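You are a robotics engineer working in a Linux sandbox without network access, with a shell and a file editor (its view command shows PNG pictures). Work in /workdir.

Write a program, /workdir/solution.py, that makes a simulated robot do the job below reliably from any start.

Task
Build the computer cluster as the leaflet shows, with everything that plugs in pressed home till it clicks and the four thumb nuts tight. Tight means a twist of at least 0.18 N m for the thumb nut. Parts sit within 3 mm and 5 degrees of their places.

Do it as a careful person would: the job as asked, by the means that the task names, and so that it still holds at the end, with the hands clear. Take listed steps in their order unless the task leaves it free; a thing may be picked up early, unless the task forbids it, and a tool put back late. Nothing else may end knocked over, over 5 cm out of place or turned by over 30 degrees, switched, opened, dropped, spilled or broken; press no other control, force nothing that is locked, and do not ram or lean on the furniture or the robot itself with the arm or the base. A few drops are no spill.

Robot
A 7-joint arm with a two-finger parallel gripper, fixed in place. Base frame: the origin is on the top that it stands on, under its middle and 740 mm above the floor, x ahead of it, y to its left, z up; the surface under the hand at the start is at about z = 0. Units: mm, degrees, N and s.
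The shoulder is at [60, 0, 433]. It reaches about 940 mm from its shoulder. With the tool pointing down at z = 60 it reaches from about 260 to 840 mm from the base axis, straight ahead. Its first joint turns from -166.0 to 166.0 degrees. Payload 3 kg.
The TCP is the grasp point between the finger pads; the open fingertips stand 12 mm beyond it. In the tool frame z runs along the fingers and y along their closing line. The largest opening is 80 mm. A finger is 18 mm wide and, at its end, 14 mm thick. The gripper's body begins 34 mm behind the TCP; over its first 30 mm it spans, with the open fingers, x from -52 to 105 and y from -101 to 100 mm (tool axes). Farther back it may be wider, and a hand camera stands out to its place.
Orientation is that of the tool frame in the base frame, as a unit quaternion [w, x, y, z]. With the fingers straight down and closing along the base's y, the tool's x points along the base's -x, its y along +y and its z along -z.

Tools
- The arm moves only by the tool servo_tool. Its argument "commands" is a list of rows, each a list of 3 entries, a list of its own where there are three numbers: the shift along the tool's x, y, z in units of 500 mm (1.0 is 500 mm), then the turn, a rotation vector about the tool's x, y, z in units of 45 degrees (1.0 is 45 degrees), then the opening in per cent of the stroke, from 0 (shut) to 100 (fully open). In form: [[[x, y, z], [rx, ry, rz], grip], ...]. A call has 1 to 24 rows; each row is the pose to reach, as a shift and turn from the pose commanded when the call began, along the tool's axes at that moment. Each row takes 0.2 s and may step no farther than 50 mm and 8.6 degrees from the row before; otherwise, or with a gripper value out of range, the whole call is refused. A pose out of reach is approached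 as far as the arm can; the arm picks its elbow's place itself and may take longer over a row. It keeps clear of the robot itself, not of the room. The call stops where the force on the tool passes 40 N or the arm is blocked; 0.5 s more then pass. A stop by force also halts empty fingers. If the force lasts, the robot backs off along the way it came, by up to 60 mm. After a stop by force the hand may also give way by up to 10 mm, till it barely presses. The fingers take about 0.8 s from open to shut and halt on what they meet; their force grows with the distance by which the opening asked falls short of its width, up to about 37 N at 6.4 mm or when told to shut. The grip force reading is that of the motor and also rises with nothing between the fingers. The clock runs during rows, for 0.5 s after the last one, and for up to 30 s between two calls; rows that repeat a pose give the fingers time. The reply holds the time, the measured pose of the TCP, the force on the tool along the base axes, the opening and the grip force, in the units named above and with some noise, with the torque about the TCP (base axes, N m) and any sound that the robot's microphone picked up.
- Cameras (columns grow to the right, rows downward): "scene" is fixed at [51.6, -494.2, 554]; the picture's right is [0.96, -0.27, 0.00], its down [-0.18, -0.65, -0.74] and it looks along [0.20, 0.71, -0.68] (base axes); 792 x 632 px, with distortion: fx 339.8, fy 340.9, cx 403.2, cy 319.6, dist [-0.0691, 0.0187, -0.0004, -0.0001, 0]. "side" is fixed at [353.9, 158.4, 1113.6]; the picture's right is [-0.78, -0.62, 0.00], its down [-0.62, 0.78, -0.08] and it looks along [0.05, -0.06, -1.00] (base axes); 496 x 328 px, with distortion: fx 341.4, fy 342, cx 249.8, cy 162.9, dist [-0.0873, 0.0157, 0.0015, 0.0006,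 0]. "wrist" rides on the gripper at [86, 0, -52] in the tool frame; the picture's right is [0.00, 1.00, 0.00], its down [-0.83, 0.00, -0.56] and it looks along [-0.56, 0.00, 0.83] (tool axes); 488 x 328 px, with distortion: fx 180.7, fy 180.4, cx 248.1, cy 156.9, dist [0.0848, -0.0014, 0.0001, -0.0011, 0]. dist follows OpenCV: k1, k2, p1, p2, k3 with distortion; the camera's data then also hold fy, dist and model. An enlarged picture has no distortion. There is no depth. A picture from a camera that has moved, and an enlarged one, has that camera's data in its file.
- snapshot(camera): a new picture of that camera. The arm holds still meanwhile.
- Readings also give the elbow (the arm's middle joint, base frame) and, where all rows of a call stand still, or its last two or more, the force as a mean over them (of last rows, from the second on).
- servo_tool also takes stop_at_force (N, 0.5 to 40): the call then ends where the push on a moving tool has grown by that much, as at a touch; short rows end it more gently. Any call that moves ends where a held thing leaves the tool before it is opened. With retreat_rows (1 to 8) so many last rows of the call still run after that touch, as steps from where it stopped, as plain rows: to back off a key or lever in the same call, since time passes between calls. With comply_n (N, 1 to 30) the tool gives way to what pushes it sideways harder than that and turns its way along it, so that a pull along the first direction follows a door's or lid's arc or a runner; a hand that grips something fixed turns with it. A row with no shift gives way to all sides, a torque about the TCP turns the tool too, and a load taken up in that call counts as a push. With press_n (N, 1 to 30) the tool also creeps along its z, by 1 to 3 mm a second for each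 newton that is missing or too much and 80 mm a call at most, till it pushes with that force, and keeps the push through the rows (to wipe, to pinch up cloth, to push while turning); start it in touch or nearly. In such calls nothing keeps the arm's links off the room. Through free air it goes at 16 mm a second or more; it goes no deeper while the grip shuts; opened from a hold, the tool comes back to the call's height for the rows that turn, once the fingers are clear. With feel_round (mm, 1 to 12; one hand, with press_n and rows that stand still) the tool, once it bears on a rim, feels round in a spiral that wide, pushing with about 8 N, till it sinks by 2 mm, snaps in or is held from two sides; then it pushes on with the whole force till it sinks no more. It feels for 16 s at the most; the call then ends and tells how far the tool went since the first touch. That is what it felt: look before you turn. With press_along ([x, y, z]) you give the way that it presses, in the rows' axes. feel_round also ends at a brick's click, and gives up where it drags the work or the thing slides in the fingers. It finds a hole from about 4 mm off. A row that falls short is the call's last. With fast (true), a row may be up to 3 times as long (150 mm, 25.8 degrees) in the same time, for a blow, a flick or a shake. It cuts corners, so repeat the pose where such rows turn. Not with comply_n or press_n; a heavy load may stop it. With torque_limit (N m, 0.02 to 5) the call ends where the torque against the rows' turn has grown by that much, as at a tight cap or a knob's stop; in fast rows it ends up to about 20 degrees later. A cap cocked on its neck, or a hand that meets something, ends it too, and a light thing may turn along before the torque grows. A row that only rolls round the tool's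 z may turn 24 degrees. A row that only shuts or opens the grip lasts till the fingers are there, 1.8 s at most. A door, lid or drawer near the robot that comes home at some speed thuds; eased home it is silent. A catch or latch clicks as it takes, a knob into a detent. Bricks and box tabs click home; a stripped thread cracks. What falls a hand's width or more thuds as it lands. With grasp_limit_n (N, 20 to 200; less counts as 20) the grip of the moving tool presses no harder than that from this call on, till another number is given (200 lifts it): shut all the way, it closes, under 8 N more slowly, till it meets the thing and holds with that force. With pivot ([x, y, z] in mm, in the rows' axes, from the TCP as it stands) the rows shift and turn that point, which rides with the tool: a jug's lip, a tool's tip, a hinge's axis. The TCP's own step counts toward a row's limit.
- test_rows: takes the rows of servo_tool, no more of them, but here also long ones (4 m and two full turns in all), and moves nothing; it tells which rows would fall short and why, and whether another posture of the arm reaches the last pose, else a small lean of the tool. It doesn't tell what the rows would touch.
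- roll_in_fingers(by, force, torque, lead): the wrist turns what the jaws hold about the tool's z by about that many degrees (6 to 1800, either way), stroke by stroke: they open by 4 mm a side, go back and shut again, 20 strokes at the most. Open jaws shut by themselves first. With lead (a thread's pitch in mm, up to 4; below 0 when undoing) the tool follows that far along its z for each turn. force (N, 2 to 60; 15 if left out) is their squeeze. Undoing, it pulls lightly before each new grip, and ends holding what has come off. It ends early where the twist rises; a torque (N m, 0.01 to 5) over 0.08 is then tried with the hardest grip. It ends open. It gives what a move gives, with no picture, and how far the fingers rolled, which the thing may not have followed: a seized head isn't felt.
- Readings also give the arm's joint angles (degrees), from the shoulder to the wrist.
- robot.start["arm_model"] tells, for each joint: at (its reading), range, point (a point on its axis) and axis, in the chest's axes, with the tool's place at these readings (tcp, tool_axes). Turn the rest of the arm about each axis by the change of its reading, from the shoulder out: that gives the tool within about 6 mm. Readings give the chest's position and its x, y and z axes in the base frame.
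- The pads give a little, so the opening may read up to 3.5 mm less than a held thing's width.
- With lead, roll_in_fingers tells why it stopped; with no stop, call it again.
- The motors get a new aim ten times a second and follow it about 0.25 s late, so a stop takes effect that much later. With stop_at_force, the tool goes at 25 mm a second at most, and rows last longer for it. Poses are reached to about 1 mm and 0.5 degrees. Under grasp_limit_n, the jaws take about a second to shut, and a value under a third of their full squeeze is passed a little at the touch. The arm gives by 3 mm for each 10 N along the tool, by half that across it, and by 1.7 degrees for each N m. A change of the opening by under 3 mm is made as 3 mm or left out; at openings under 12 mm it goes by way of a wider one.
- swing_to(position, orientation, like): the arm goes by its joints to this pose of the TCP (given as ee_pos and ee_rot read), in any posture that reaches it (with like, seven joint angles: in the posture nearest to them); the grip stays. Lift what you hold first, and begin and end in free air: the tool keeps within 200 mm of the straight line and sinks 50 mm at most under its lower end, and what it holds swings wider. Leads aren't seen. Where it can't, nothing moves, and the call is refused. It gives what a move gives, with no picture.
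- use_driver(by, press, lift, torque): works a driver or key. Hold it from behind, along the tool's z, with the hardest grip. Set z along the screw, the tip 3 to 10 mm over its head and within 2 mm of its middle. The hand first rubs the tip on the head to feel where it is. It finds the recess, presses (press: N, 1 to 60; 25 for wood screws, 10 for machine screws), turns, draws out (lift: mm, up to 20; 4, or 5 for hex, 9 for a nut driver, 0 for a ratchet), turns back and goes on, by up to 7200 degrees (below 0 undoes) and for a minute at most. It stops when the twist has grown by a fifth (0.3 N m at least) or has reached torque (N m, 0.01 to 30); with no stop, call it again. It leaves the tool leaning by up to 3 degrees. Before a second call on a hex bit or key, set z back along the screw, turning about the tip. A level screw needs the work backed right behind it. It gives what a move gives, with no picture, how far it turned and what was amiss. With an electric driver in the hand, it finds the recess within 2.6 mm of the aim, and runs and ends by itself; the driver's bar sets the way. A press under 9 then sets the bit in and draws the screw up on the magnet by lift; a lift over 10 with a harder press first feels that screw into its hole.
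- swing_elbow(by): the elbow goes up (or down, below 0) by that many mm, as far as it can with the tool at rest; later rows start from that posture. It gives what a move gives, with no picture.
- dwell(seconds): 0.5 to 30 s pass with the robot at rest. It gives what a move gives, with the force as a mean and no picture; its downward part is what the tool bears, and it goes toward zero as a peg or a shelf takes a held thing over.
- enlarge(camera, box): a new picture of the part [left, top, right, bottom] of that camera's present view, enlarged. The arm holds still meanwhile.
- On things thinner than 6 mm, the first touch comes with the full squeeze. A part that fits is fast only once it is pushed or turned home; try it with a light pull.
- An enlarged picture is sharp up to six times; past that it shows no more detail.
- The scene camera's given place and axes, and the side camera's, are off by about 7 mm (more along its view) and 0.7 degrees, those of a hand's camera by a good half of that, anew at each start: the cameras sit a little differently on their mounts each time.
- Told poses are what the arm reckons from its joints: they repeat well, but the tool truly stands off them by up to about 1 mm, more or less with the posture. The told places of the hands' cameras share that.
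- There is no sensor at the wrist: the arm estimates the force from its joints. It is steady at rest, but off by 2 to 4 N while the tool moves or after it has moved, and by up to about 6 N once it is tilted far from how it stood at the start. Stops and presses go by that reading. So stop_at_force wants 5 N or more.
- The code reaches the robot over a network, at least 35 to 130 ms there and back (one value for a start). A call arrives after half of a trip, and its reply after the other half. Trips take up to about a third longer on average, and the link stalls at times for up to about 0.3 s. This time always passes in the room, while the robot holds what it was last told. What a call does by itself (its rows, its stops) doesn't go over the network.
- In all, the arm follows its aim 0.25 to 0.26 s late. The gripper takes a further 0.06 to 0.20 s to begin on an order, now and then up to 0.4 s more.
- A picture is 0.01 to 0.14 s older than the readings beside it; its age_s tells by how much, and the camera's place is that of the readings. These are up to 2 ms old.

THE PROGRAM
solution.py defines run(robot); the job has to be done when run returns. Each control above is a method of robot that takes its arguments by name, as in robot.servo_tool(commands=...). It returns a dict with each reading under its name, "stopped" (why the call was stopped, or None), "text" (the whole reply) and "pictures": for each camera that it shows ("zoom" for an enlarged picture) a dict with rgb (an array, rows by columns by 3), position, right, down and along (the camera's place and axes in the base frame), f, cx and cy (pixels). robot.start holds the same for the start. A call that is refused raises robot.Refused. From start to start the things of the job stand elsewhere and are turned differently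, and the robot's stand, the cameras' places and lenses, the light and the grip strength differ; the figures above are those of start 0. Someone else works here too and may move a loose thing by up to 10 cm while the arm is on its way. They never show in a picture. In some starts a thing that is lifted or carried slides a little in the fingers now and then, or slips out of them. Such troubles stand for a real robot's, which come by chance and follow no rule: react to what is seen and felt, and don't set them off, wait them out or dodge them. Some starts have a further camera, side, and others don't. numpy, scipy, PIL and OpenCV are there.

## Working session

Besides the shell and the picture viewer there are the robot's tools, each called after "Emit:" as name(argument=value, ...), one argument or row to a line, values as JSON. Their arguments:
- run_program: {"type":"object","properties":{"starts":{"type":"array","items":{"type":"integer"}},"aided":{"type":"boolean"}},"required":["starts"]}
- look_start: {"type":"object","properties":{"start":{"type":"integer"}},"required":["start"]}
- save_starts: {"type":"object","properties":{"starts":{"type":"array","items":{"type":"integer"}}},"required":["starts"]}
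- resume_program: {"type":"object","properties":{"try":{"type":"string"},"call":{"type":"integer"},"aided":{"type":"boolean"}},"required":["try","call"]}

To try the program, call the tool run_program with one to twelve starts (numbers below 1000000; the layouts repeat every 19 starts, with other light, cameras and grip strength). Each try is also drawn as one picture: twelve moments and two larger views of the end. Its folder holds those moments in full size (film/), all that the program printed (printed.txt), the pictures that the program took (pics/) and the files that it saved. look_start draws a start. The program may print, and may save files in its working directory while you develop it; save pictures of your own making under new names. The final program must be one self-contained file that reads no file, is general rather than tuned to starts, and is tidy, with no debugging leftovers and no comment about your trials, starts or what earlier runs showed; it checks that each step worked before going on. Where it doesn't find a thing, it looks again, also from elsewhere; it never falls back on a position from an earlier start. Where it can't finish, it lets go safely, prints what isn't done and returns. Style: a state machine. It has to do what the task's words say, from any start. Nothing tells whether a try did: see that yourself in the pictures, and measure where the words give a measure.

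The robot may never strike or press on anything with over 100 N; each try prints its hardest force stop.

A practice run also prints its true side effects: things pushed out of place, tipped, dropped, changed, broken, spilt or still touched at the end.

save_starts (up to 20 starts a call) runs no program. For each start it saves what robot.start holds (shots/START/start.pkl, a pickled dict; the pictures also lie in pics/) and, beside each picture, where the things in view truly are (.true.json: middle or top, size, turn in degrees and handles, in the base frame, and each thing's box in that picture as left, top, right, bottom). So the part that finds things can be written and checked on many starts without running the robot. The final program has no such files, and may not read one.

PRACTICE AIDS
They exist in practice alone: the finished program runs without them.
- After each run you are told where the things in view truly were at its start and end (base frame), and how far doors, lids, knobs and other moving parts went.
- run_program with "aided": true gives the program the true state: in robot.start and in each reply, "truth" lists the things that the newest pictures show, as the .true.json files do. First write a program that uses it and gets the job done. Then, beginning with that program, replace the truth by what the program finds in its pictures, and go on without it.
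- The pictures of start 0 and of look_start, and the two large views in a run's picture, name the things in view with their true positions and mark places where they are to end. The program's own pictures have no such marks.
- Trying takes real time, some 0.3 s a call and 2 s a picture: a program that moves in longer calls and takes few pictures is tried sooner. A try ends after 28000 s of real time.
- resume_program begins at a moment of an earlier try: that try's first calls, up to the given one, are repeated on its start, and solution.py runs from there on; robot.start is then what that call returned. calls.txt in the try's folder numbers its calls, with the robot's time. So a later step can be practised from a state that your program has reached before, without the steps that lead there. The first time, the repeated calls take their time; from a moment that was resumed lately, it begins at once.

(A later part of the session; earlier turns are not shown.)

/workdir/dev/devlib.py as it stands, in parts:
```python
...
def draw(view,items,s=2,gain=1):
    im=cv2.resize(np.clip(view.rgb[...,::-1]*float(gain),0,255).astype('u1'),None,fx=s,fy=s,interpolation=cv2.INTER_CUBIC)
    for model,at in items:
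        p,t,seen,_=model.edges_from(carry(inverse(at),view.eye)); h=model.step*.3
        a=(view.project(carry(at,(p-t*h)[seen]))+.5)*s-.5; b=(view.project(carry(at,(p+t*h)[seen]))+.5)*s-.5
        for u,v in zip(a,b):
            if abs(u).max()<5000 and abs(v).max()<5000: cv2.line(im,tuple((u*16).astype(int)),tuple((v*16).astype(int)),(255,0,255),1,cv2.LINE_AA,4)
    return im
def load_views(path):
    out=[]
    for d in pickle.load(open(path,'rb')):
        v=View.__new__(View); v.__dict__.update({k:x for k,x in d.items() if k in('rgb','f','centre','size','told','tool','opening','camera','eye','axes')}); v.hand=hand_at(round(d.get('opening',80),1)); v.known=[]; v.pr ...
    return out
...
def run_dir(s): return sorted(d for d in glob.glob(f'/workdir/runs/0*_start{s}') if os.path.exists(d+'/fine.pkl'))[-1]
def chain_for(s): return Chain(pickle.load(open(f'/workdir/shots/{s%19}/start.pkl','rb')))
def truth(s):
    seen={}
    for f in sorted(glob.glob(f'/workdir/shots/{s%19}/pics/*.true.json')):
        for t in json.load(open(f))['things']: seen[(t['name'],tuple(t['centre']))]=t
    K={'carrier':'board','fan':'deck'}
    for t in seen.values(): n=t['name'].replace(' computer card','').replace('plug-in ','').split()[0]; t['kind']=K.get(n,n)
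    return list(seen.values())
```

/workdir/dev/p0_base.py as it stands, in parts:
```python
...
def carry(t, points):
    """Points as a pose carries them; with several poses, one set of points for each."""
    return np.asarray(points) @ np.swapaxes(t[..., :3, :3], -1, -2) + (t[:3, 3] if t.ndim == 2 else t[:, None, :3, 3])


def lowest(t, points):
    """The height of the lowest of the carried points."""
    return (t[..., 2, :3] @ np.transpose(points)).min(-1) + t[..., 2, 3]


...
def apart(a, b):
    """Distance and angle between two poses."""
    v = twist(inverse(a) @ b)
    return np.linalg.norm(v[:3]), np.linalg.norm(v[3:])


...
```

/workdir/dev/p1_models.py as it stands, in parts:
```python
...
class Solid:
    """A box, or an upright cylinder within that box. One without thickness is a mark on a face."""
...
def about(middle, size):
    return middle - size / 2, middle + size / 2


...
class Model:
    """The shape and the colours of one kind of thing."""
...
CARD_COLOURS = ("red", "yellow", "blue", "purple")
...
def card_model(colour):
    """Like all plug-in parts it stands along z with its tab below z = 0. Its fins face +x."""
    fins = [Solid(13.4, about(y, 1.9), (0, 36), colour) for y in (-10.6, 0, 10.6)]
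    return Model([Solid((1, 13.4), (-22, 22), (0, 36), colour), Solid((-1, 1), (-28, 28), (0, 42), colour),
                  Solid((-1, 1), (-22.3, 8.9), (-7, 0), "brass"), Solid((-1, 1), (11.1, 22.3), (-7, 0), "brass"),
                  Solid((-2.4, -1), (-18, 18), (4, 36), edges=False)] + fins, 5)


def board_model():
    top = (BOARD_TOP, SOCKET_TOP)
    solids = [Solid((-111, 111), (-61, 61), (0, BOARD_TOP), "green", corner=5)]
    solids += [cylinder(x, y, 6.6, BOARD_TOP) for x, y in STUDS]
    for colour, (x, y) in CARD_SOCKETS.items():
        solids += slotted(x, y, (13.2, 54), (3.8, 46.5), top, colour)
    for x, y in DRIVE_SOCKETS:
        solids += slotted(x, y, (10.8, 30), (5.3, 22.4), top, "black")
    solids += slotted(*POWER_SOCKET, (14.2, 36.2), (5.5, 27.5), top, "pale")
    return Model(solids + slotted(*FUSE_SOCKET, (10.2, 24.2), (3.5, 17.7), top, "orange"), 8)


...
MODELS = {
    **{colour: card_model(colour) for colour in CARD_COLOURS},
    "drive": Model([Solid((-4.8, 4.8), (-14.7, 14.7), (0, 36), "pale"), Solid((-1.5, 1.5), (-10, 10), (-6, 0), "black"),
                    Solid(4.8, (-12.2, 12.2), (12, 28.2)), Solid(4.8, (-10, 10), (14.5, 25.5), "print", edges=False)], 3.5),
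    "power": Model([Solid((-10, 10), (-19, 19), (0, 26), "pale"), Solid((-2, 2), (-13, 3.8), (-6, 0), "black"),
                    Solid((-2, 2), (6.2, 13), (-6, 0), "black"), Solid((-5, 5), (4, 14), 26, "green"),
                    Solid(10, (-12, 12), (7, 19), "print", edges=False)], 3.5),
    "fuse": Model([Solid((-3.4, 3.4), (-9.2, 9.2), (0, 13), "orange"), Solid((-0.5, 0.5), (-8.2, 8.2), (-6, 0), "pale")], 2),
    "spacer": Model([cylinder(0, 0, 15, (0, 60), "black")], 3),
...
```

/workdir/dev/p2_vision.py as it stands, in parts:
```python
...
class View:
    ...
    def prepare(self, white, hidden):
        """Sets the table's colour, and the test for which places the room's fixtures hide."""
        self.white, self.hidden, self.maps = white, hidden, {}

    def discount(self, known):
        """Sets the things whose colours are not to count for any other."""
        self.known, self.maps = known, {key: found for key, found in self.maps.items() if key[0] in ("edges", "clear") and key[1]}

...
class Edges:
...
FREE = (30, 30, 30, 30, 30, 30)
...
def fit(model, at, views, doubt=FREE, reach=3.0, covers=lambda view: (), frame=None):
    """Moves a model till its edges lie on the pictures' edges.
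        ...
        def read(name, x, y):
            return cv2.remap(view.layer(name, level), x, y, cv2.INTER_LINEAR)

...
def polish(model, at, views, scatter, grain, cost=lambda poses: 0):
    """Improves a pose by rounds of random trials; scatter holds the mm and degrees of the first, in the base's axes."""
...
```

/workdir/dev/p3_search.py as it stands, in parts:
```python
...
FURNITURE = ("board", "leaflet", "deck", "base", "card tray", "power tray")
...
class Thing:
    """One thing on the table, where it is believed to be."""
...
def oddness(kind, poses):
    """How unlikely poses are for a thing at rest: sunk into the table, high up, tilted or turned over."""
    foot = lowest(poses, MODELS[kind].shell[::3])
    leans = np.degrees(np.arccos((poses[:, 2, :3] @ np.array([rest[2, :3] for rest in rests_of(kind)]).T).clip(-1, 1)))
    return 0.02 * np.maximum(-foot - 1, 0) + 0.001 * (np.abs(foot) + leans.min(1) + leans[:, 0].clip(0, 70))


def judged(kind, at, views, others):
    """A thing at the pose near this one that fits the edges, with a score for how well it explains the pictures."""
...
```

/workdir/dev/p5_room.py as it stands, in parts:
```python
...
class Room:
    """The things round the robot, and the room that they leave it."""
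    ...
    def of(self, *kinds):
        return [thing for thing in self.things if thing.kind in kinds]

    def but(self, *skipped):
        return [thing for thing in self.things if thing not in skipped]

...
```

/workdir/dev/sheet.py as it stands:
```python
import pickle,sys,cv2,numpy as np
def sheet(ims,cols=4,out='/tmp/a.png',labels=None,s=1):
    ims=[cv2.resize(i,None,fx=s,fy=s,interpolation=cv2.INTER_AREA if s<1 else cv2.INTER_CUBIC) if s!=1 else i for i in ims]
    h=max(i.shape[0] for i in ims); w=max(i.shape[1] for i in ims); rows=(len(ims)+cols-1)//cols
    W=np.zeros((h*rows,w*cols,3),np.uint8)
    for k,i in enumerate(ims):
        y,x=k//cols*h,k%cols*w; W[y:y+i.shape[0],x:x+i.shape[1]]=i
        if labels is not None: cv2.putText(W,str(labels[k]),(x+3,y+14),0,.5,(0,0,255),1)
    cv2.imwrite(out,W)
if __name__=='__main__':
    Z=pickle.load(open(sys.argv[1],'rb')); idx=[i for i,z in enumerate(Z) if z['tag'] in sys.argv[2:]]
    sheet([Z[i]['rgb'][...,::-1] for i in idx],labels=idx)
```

```bash
cd /workdir/dev; python3 - <<'E'
from devlib import *
t=truth(4)
for x in t[:3]: print({k:v for k,v in x.items()})
E
cat > t_close.py <<'E'
from devlib import *
def load_room(d,s):
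    m=pickle.load(open(d+'/fine_more.pkl','rb')); room=Room(chain_for(s)); room.things=[Thing(k,a) for k,a in m['things']]; return room,m
if __name__=='__main__':
  for s in map(int,sys.argv[1:]):
    d=run_dir(s); room,m=load_room(d,s); T=truth(s); ims=[]
    for f in sorted(glob.glob(d+'/close??.pkl')):
        more=pickle.load(open(f[:-4]+'_more.pkl','rb')); V=load_views(f); kind=more['kind']
        me=min(room.of(kind),key=lambda t:np.abs(t.at-more['at']).sum()); others=room.but(me)
        for v in V: v.prepare(m['white'],room.hidden); v.discount(others)
        t0=time.process_time()
        at=polish(me.model,me.at,V,(2,2,3,4,4,4) if kind not in FURNITURE else (2,2,.01,.01,.01,1),1.5,lambda p:oddness(kind,p))
        new=judged(kind,at,V,others); t1=time.process_time()
        at2,sup=fit(me.model,new.at,V,FREE,1.0)
        c=min([x for x in T if x['kind']==kind],key=lambda x:np.linalg.norm(new.middle-x['centre']),default=None)
        up=at2[2,:3]; k=np.argmax(abs(up))
        print(s,f[-6:-4],kind[:6].ljust(6),f'{new.score:.2f} {sup:.2f} moved',np.round(apart(me.at,new.at),1),np.round(apart(at2,new.at),1),f'lean {np.degrees(np.arccos(abs(up[k]))):.1f} foot {lowest(at2,me.model.shell):.1f}','' if c is None else np.round(carry(at2,me.model.middle)-c['centre'],1),f'{t1-t0:.1f}s')
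        ims+=[cv2.resize(draw(v,[(me.model,at2)],1),None,fx=.5,fy=.5,interpolation=cv2.INTER_AREA) for v in V]
    while len(ims)%6: ims.append(0*ims[0])
    cv2.imwrite(f'/tmp/c{s}.png',np.vstack([np.hstack(ims[i:i+6]) for i in range(0,len(ims),6)]))
E
python3 t_close.py 4 9
```

```text
{'name': 'carrier board', 'centre': [249.0, 664.0, 6.0], 'size': [222.0, 122.0, 12.0], 'yaw': -87.0, 'tilt': 0, 'foot_top_z': [0.0, 12.0], 'box': [303, 88, 471, 163], 'kind': 'board'}
{'name': 'spacer tube', 'centre': [481.0, 121.0, 30.0], 'size': [15.0, 15.0, 60.0], 'yaw': -179.0, 'tilt': 0, 'foot_top_z': [0.0, 60.0], 'box': [93, 216, 119, 245], 'kind': 'spacer'}
{'name': 'spacer tube', 'centre': [492.0, 208.0, 30.0], 'size': [15.0, 15.0, 60.0], 'yaw': 84.0, 'tilt': 0, 'foot_top_z': [0.0, 60.0], 'kind': 'spacer'}
4 01 drive  0.81 0.79 moved [0.5 1.6] [0.  0.4] lean 7.2 foot 8.6 [-0.9  0.1 -0.7] 0.2s
4 02 card t 0.82 0.91 moved [0.7 0. ] [0.5 0.2] lean 0.2 foot 0.5  0.1s
4 03 red    0.82 0.82 moved [2.7 5.2] [0.  0.1] lean 0.7 foot -0.3 [ 0.1 -0.1 -0.1] 0.1s
4 04 yellow 0.63 0.62 moved [1.4 2.3] [0.1 0. ] lean 13.2 foot 1.3 [-0.6 -0.7  0.2] 0.1s
4 05 drive  0.67 0.79 moved [1.8 1. ] [0.  0.9] lean 15.7 foot -0.2 [-0.1  0.4 -0.5] 0.1s
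4 06 blue   0.79 0.81 moved [3.6 1. ] [0. 0.] lean 2.9 foot -0.6 [-0.6  0.6  0.3] 0.1s
4 07 drive  0.70 0.68 moved [2.4 1.8] [0.  0.4] lean 1.9 foot -0.7 [-0.7  0.7 -0.2] 0.1s
4 08 nut    0.77 0.67 moved [1.8 3.7] [0.2 5.2] lean 1.4 foot -0.7  0.1s
4 09 base   0.63 0.67 moved [0.5 0.1] [0.6 0.3] lean 0.3 foot -0.1  0.2s
4 10 nut    0.87 0.87 moved [1.4 5.2] [0.1 1. ] lean 1.1 foot -0.1  0.1s
4 11 spacer 0.89 0.94 moved [ 1.6 21.3] [ 0.  12.7] lean 0.1 foot -0.6 [-0.3 -0.1 -0.6] 0.1s
4 12 spacer 0.83 0.89 moved [ 2.3 10.3] [ 0.2 11.4] lean 0.1 foot 3.8 [-0.5  0.5 -0.2] 0.1s
4 13 spacer 0.83 0.90 moved [1.9 4.9] [0.  7.2] lean 0.1 foot -0.5 [-0.3  0.5 -0.5] 0.1s
4 14 nut    0.88 0.87 moved [1.1 4.9] [0.1 5.8] lean 1.0 foot -0.2  0.1s
4 15 power  0.70 0.69 moved [1.8 0.6] [0.  0.2] lean 1.2 foot -1.7 [-1.3  0.9 -1.2] 0.1s
4 16 power  0.78 0.82 moved [0.9 0. ] [0.1 0.2] lean 0.2 foot 0.7  0.1s
4 17 deck   0.63 0.69 moved [0.5 0. ] [0.8 0.2] lean 0.1 foot -0.2 [ 0.   0.5 -0.6] 0.1s
4 18 nut    0.85 0.85 moved [2.2 5.9] [ 0.1 10.6] lean 0.1 foot -0.3  0.1s
4 19 fuse   0.79 0.81 moved [3.8 1.9] [0.  0.1] lean 0.2 foot -1.2 [-0.7  0.3 -0.8] 0.1s
4 20 spacer 0.90 0.95 moved [ 7.2 19.2] [ 0.  22.7] lean 0.1 foot -0.3 [-0.7  0.1 -0.2] 0.1s
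4 21 drive  0.72 0.69 moved [1. 4.] [0.1 0.1] lean 3.7 foot -1.4 [-0.1  0.3 -0.4] 0.1s
4 22 purple 0.56 0.66 moved [2.2 6.1] [0.1 0.2] lean 7.6 foot -2.2 [-0.9 -0.3  0.1] 0.1s
9 01 drive  0.65 0.68 moved [4.9 1.9] [0.1 0.1] lean 3.3 foot -0.7 [ 0.2  1.1 -0.7] 0.1s
9 02 drive  0.76 0.73 moved [1.1 5.8] [0.  0.1] lean 1.8 foot -0.7 [-0.4  1.6 -0.2] 0.1s
9 03 card t 0.77 0.79 moved [1.3 0.1] [0.2 0.5] lean 0.6 foot 0.5  0.1s
9 04 purple 0.76 0.75 moved [2.1 1.4] [0.1 0.2] lean 0.4 foot -0.5 [ 0.2  1.5 -0.4] 0.1s
9 05 yellow 0.74 0.75 moved [5.5 0.6] [0.  0.1] lean 1.1 foot -0.5 [-0.5  1.7 -0.1] 0.1s
9 06 red    0.70 0.70 moved [6.3 2.1] [0.  0.2] lean 1.5 foot -1.2 [-0.7  1.6 -0.8] 0.1s
9 07 drive  0.64 0.67 moved [1.  0.3] [0.2 0.5] lean 1.3 foot -0.3 [ 0.6  1.8 -0.1] 0.1s
9 08 blue   0.67 0.65 moved [3.5 2.2] [0.1 0.2] lean 0.7 foot -0.7 [ 0.3  1.3 -0.6] 0.1s
9 09 drive  0.65 0.70 moved [3.4 2. ] [0.1 0.3] lean 1.4 foot -0.0 [0.4 0.7 0.2] 0.1s
9 10 nut    0.88 0.86 moved [0.7 2.4] [0.1 1.1] lean 0.5 foot -0.3  0.1s
9 11 nut    0.90 0.89 moved [1.1 7.7] [0.1 7.1] lean 0.9 foot -0.3  0.1s
9 12 nut    0.87 0.86 moved [0.9 0.8] [0.1 1.9] lean 0.9 foot -0.2  0.0s
9 13 spacer 0.84 0.79 moved [ 4.3 10.6] [ 0.2 11.8] lean 0.2 foot 3.6 [ 0.9  0.8 -0.4] 0.1s
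9 14 spacer 0.78 0.78 moved [ 4.4 16.6] [ 0.3 29.1] lean 0.2 foot 3.6 [ 0.9  1.  -0.3] 0.1s
9 15 power  0.76 0.78 moved [0.1 0.1] [0.1 0.1] lean 0.2 foot 0.2  0.1s
9 16 nut    0.77 0.09 moved [1.1 7. ] [ 0.1 18.6] lean 0.6 foot -0.4  0.0s
9 17 power  0.60 0.58 moved [1.9 3.8] [0.1 1.4] lean 0.7 foot -0.8 [ 0.5  0.9 -0.6] 0.1s
9 18 spacer 0.86 0.91 moved [ 5.6 34.9] [ 0.  35.7] lean 0.1 foot 0.1 [0.7 0.5 0.1] 0.1s
9 19 fuse   0.79 0.77 moved [5.9 5. ] [0.  0.2] lean 0.8 foot -0.6 [ 0.6 -0.2 -0.1] 0.1s
9 20 spacer 0.89 0.96 moved [ 6.1 21.5] [ 0.  33.4] lean 0.0 foot -0.4 [ 1.2  1.1 -0.4] 0.1s
9 21 deck   0.65 0.71 moved [2.3 0.1] [0.2 0.2] lean 0.2 foot -0.3 [ 1.5  0.2 -0.4] 0.1s
9 22 base   0.64 0.67 moved [1.6 0.4] [0.1 0.1] lean 0.2 foot -0.4  0.1s
```

View /workdir/dev/leaflet.png

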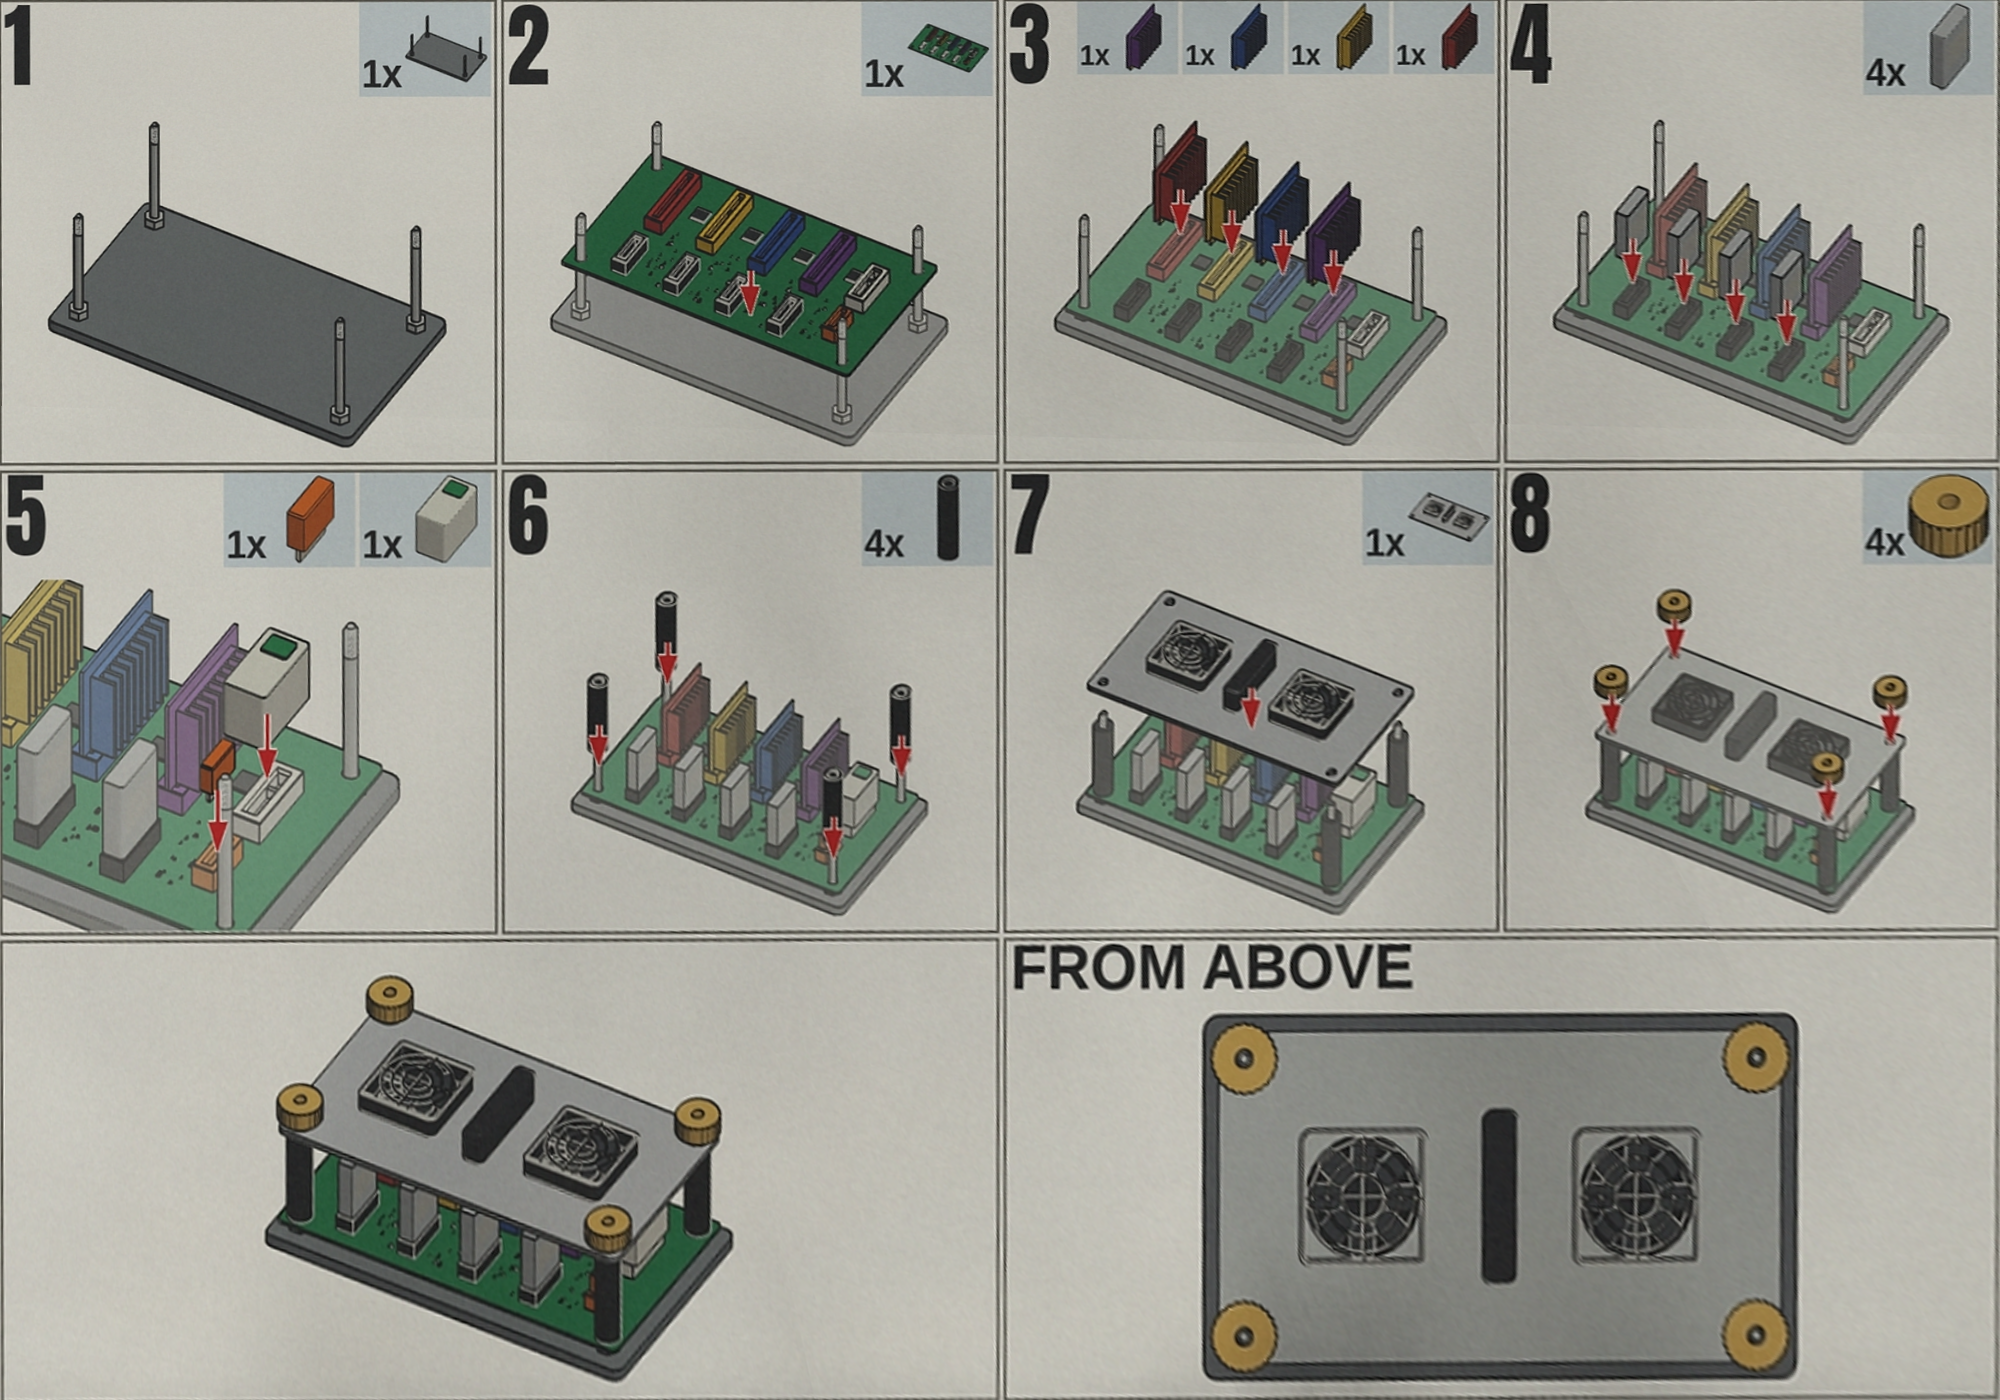

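```bash
cd /workdir/dev; cat > t_show.py <<'E'
from t_close import *
def fitted(s,n):
    d=run_dir(s); room,m=load_room(d,s); f=d+f'/close{n:02d}.pkl'
    more=pickle.load(open(f[:-4]+'_more.pkl','rb')); V=load_views(f); kind=more['kind']
    me=min(room.of(kind),key=lambda t:np.abs(t.at-more['at']).sum()); others=room.but(me)
    for v in V: v.prepare(m['white'],room.hidden); v.discount(others)
    at=polish(me.model,me.at,V,(2,2,3,4,4,4) if kind not in FURNITURE else (2,2,.01,.01,.01,1),1.5,lambda p:oddness(kind,p))
    new=judged(kind,at,V,others); new.at,sup=fit(me.model,new.at,V,FREE,1.0); return new,V
if __name__=='__main__':
    rows=[]
    for a in sys.argv[1:]:
        s,n=map(int,a.split(':')); t,V=fitted(s,n)
        rows.append(np.hstack([cv2.resize(v.rgb[...,::-1],(488,328)) for v in V]+[cv2.resize(draw(v,[(t.model,t.at)],2),(488,328),interpolation=cv2.INTER_AREA) for v in V]))
    cv2.imwrite('/tmp/s.png',np.vstack(rows))
E
python3 t_show.py 4:21 4:15 4:22 9:16
```

```text
(no output)
```

View /tmp/s.png

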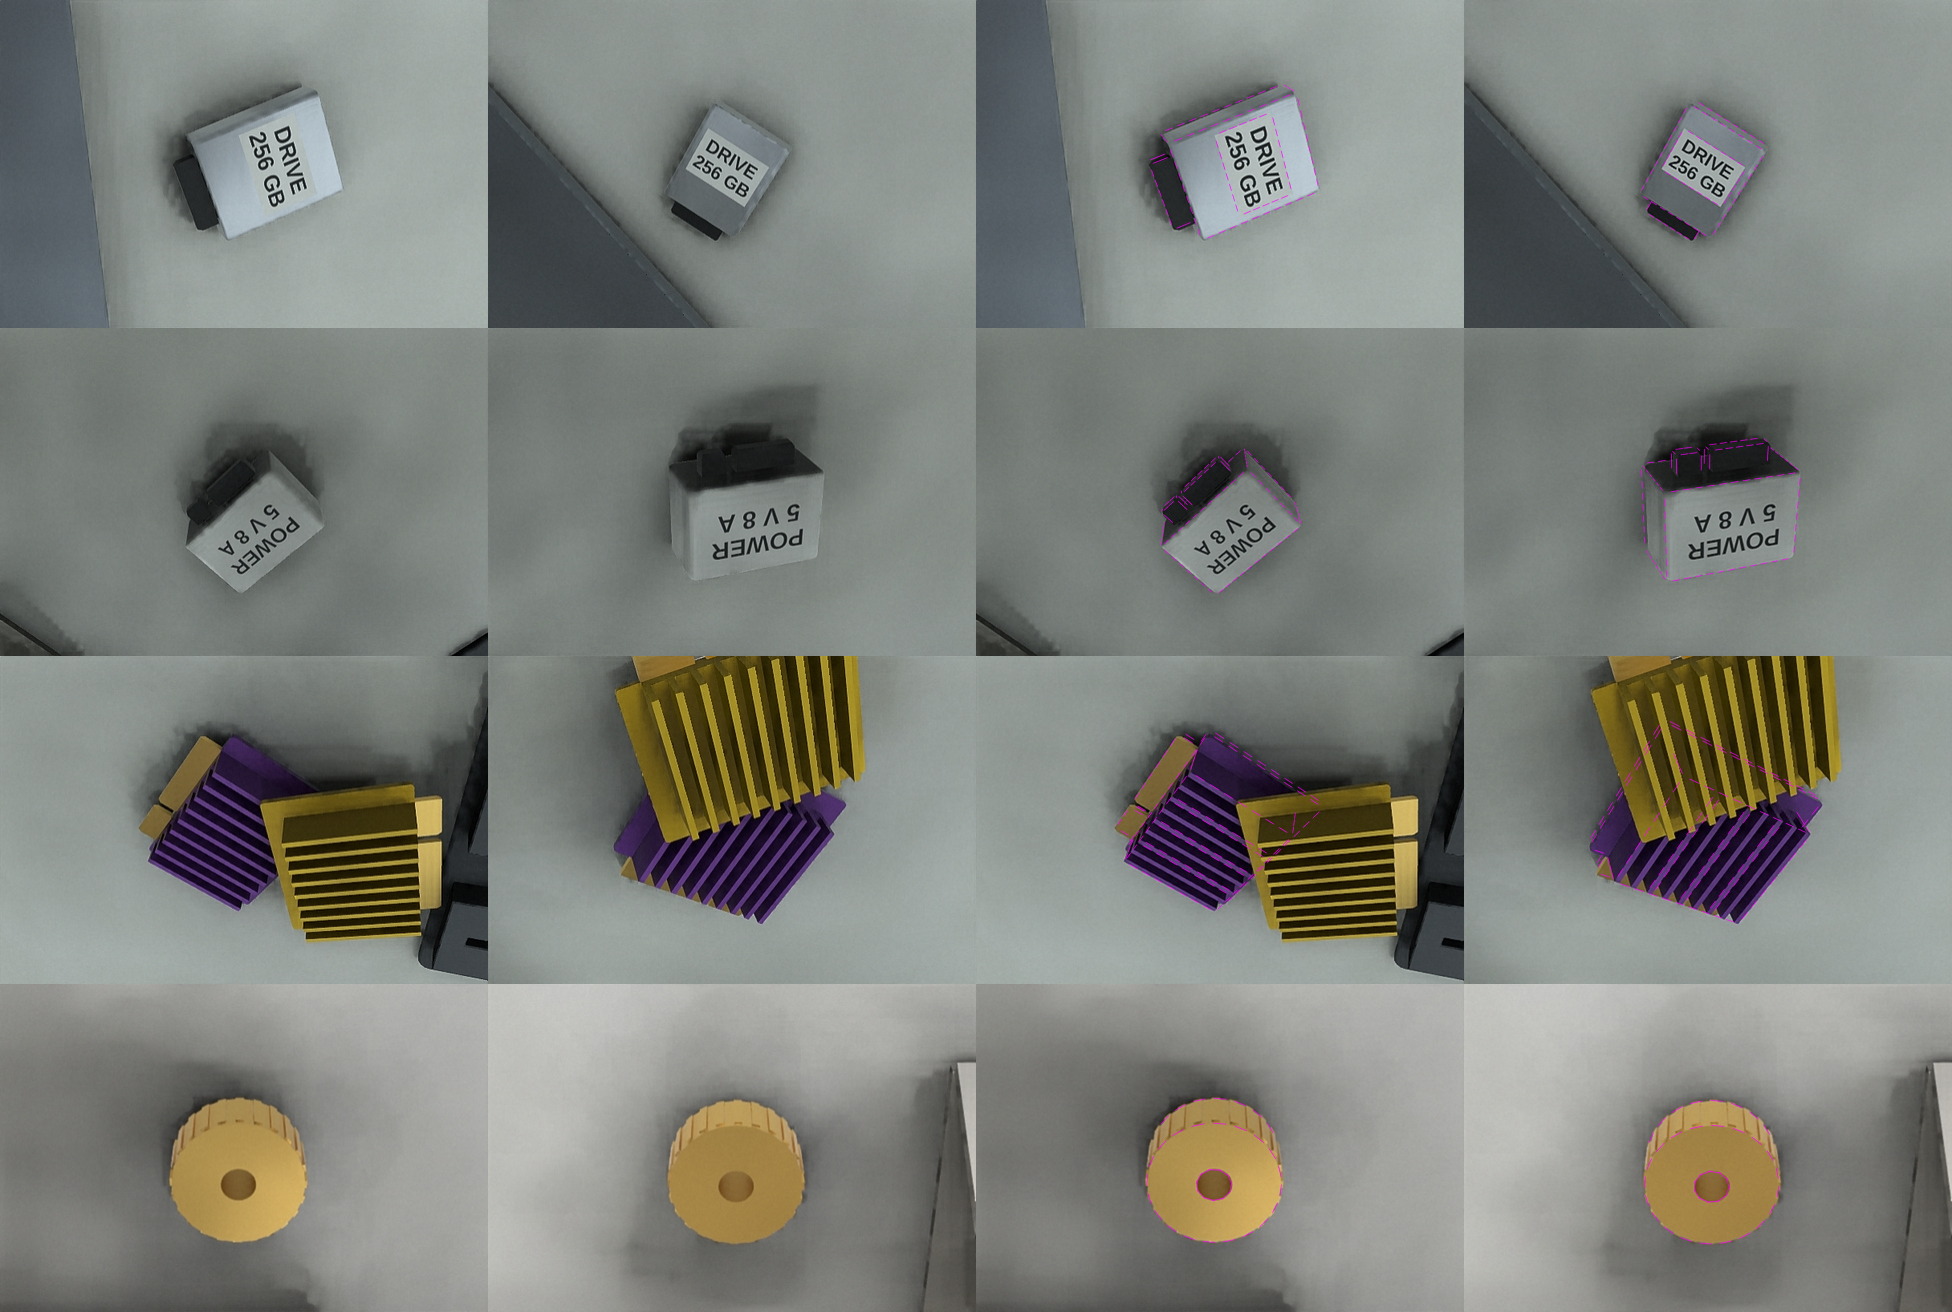

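```bash
cd /workdir/dev; cat shape.py | head -40; python3 - <<'E'
from devlib import *
S={}
for s in range(19):
    for x in truth(s): S.setdefault(x['kind'],set()).add(tuple(x['size']))
print(S)
E
python3 - <<'E'
from t_show import *
ims=[]
for s in (1,10,12):
    d=run_dir(s)
    for f in sorted(glob.glob(d+'/close??_more.pkl')):
        k=pickle.load(open(f,'rb'))['kind']
        if k in('fuse','power'): ims+=[v.rgb[64:264,94:394,::-1] for v in load_views(f.replace('_more',''))]
cv2.imwrite('/tmp/s.png',cv2.resize(np.vstack([np.hstack(ims[i:i+4]) for i in (0,4,8)]),None,fx=1.6,fy=1.6,interpolation=cv2.INTER_CUBIC))
E
```

```text
from devlib import *
Z=pickle.load(open('../runs/006_start8/pics.pkl','rb')); x8=np.load('x8.npy'); mount=untwist(np.r_[x8[:3],np.degrees(x8[3:])])
V=lambda ids:[View(Z[i],mount,None,80) for i in ids]
def lying(kind,x,y,yaw,sign=1):
    m=MODELS[kind]; R=flat(0,0,0,yaw)@pose(axes=np.array([[0,0,1],[0,-1,0],[1,0,0]]).T)
    return shift(x,y,-m.lo[0])@R@shift(0,0,-m.middle[2])
def faces(model,at,views,rounds=(1.5,1,.6),doubt=(30,30,.02,.01,.01,30),reach=3):
    at,sup=fit(model,at,views,doubt=doubt,reach=reach)
    for w in rounds:
        own=np.array([k for k,s in enumerate(model.solids) if s.edges for row in s.edge_samples(model.step)])
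        rows=np.array([row for s in model.solids if s.edges for row in s.edge_samples(model.step)])
        own=own[(rows[:, 12] != 0) | (model.distance(rows[:, :3] + 0.1 * (rows[:, 6:9] + rows[:, 9:12])) > 0)]
        n=6*len(model.solids); d=np.zeros(n); E=[Edges(model,at,v,3*w*v.scale(at[:3,3]),()) for v in views]; E=[e for e in E if e.count>3]
        Js=[]
        for e in E:
            push=e.slopes(at,at)[:,:3]; J=np.zeros((e.count,n))
            for r,i in enumerate(e.index):
                s=model.solids[own[i]]; rel=(e.local[r]-s.middle)
                for k in range(3):
                    if s.half[k]==0: J[r,own[i]*6+k]=push[r,k]
                    else: u=np.clip(rel[k]/s.half[k],-1,1); J[r,own[i]*6+k]=push[r,k]*(1-u)/2; J[r,own[i]*6+3+k]=push[r,k]*(1+u)/2
            Js.append(J)
        for it in range(8):
            N=np.eye(n)*1.; b=-d.copy()
            for e,J in zip(E,Js):
                wd=max(.7,w*e.view.scale(at[:3,3])*(1 if it<4 else .5)); way=e.offsets-(J@d)[:,None]; wo=e.strength*np.exp(-.5*(way/wd)**2); k=np.arange(e.count),wo.argmax(1)
                N+=(J.T*wo[k])@J; b+=(J.T*wo[k])@way[k]
            d+=np.linalg.solve(N,b)
        info=np.diag(N).reshape(-1,6); new=[]
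        for s,dd in zip(model.solids,d.reshape(-1,6)):
            lo=s.lo+dd[:3]; hi=np.where(s.half==0,lo,s.hi+dd[3:]); 
            if s.round: r=(hi-lo)[:2].mean()/2; c=(hi+lo)/2; lo[:2]=c[:2]-r; hi[:2]=c[:2]+r
            new.append(Solid(*zip(lo,hi),s.colour,round=s.round,hard=s.hard,edges=s.edges,corner=s.corner))
        model=Model(new,model.step)
    print('support',round(sup,2),'pose',at[:3,3],heading(at[:3,0]).round(2))
    for s,i in zip(model.solids,info):
        if s.edges: print('  ','mark' if s.mark else s.colour,'mid',s.middle[:2],'size',2*s.half[:2],'x',s.lo[0].round(2),s.hi[0].round(2),'z',s.lo[2].round(2),s.hi[2].round(2))
    return model,at
if __name__=='__main__':
  ims=[]
{'board': {(222.0, 122.0, 12.0)}, 'spacer': {(15.0, 15.0, 60.0)}, 'deck': {(222.0, 122.0, 23.0)}, 'red': {(16.0, 56.0, 49.0)}, 'drive': {(10.0, 30.0, 42.0)}, 'yellow': {(16.0, 56.0, 49.0)}, 'blue': {(16.0, 56.0, 49.0)}, 'purple': {(16.0, 56.0, 49.0)}, 'power': {(20.0, 38.0, 32.0)}, 'fuse': {(6.0, 19.0, 19.0)}}
```

View /tmp/s.png

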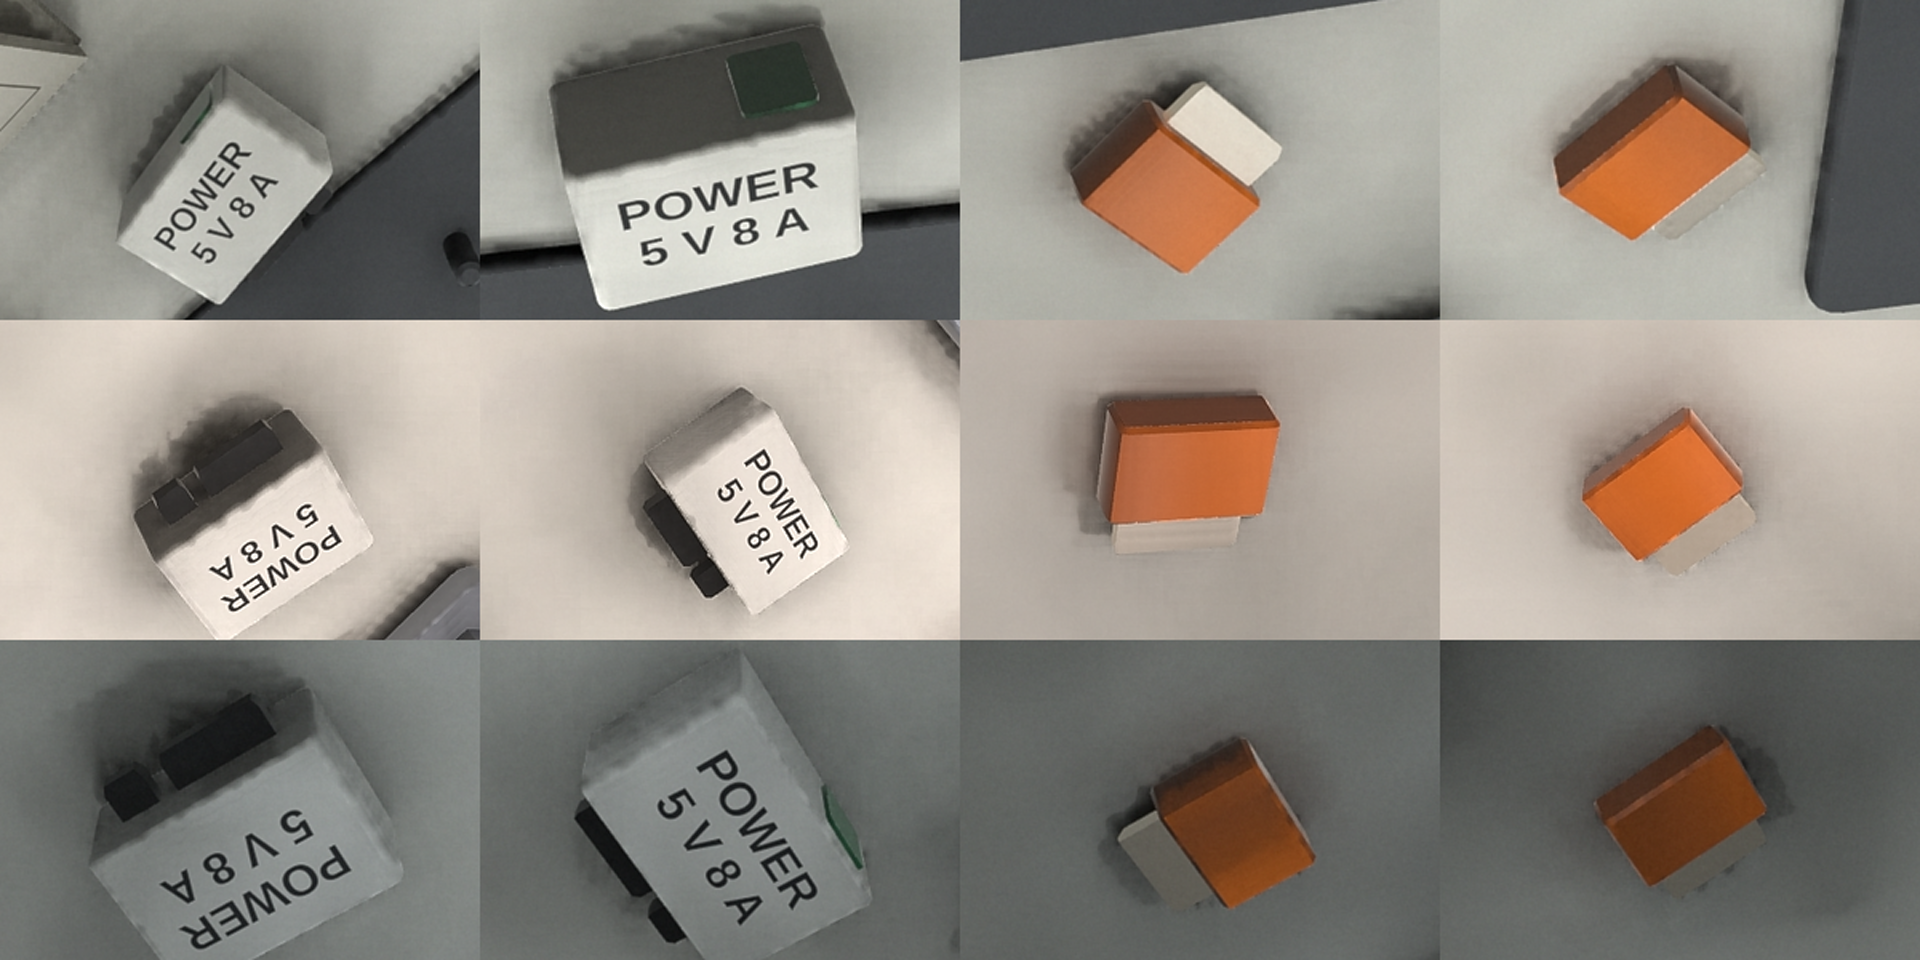

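```bash
cd /workdir/dev; python3 - <<'E'
s=open('p1_models.py').read()
old=s[s.index("    fins = [Solid(13.4"):s.index("def board_model")]
new='''    fins = [Solid(12.2, about(y, 1.9), (0, 35.8), colour) for y in (-10.6, 0, 10.6)]
    return Model([Solid((0.75, 12.2), (-22.1, 22.1), (0, 35.8), colour), Solid((-0.75, 0.75), (-28, 28), (0, 42), colour),
                  Solid((-0.75, 0.75), (-22.3, 8.9), (-7, 0), "brass"), Solid((-0.75, 0.75), (11.1, 22.3), (-7, 0), "brass"),
                  Solid((-3.7, -0.75), (-18, 18), (4, 36), edges=False)] + fins, 5)


'''
s=s.replace(old,new)
old=s[s.index('    "drive": Model('):s.index('    "fuse": Model(')]
new='''    "drive": Model([Solid((-5.1, 5.1), (-14.65, 14.65), (0, 36.1), "pale", bevel=0.9),
                    Solid((-1.3, 1.3), (-10.3, 10.3), (-6, 0), "black", bevel=0.4), Solid(5.1, (-12.2, 12.2), (12.1, 28.2)),
                    Solid(5.1, (-10, 10), (14.5, 25.5), "print", edges=False)], 3.5),
    "power": Model([Solid((-10, 10), (-19, 19), (0, 26.5), "pale", bevel=1.2),
                    *(Solid((-1.6, 1.6), y, (-5.7, 0), "black", bevel=0.3) for y in ((-13.4, 3.8), (6.6, 13.4))),
                    Solid((-5, 5), (4, 14), 26.5, "green"), Solid(10, (-12, 12), (7, 19), "print", edges=False)], 3.5),
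'''
s=s.replace(old,new)
open('p1_models.py','w').write(s)
E
python3 - <<'E'
from t_tune import *
for k in ('red','drive','power','fuse'):
    I=instances(CARD_COLOURS if k=='red' else (k,)); print(k,end=' '); score(MODELS[k],I,True)
    E=[carry(fit(MODELS[k],a,V,FREE,1.2)[0],MODELS[k].middle)[2]-c['centre'][2] for a,V,c in I if c]; print(np.mean(E),np.std(E))
E
```

```text
red support 0.799 lean mean/std [ 0.08 -0.07] [0.35 0.38] height -0.18 0.43 21 32
-0.20342469504906438 0.4654159841761327
drive support 0.707 lean mean/std [0.54 0.47] [2.2  0.39] height -0.23 0.39 20 31
-0.17103394788992704 0.460715301869166
power support 0.74 lean mean/std [-0.37  0.09] [0.71 0.62] height -0.24 0.5 7 8
-0.21434549004194525 0.47715170188025974
fuse support 0.705 lean mean/std [ 0.02 -0.19] [0.26 1.05] height -0.87 0.38 8 8
-0.470162477495318 0.37647674660985253
```

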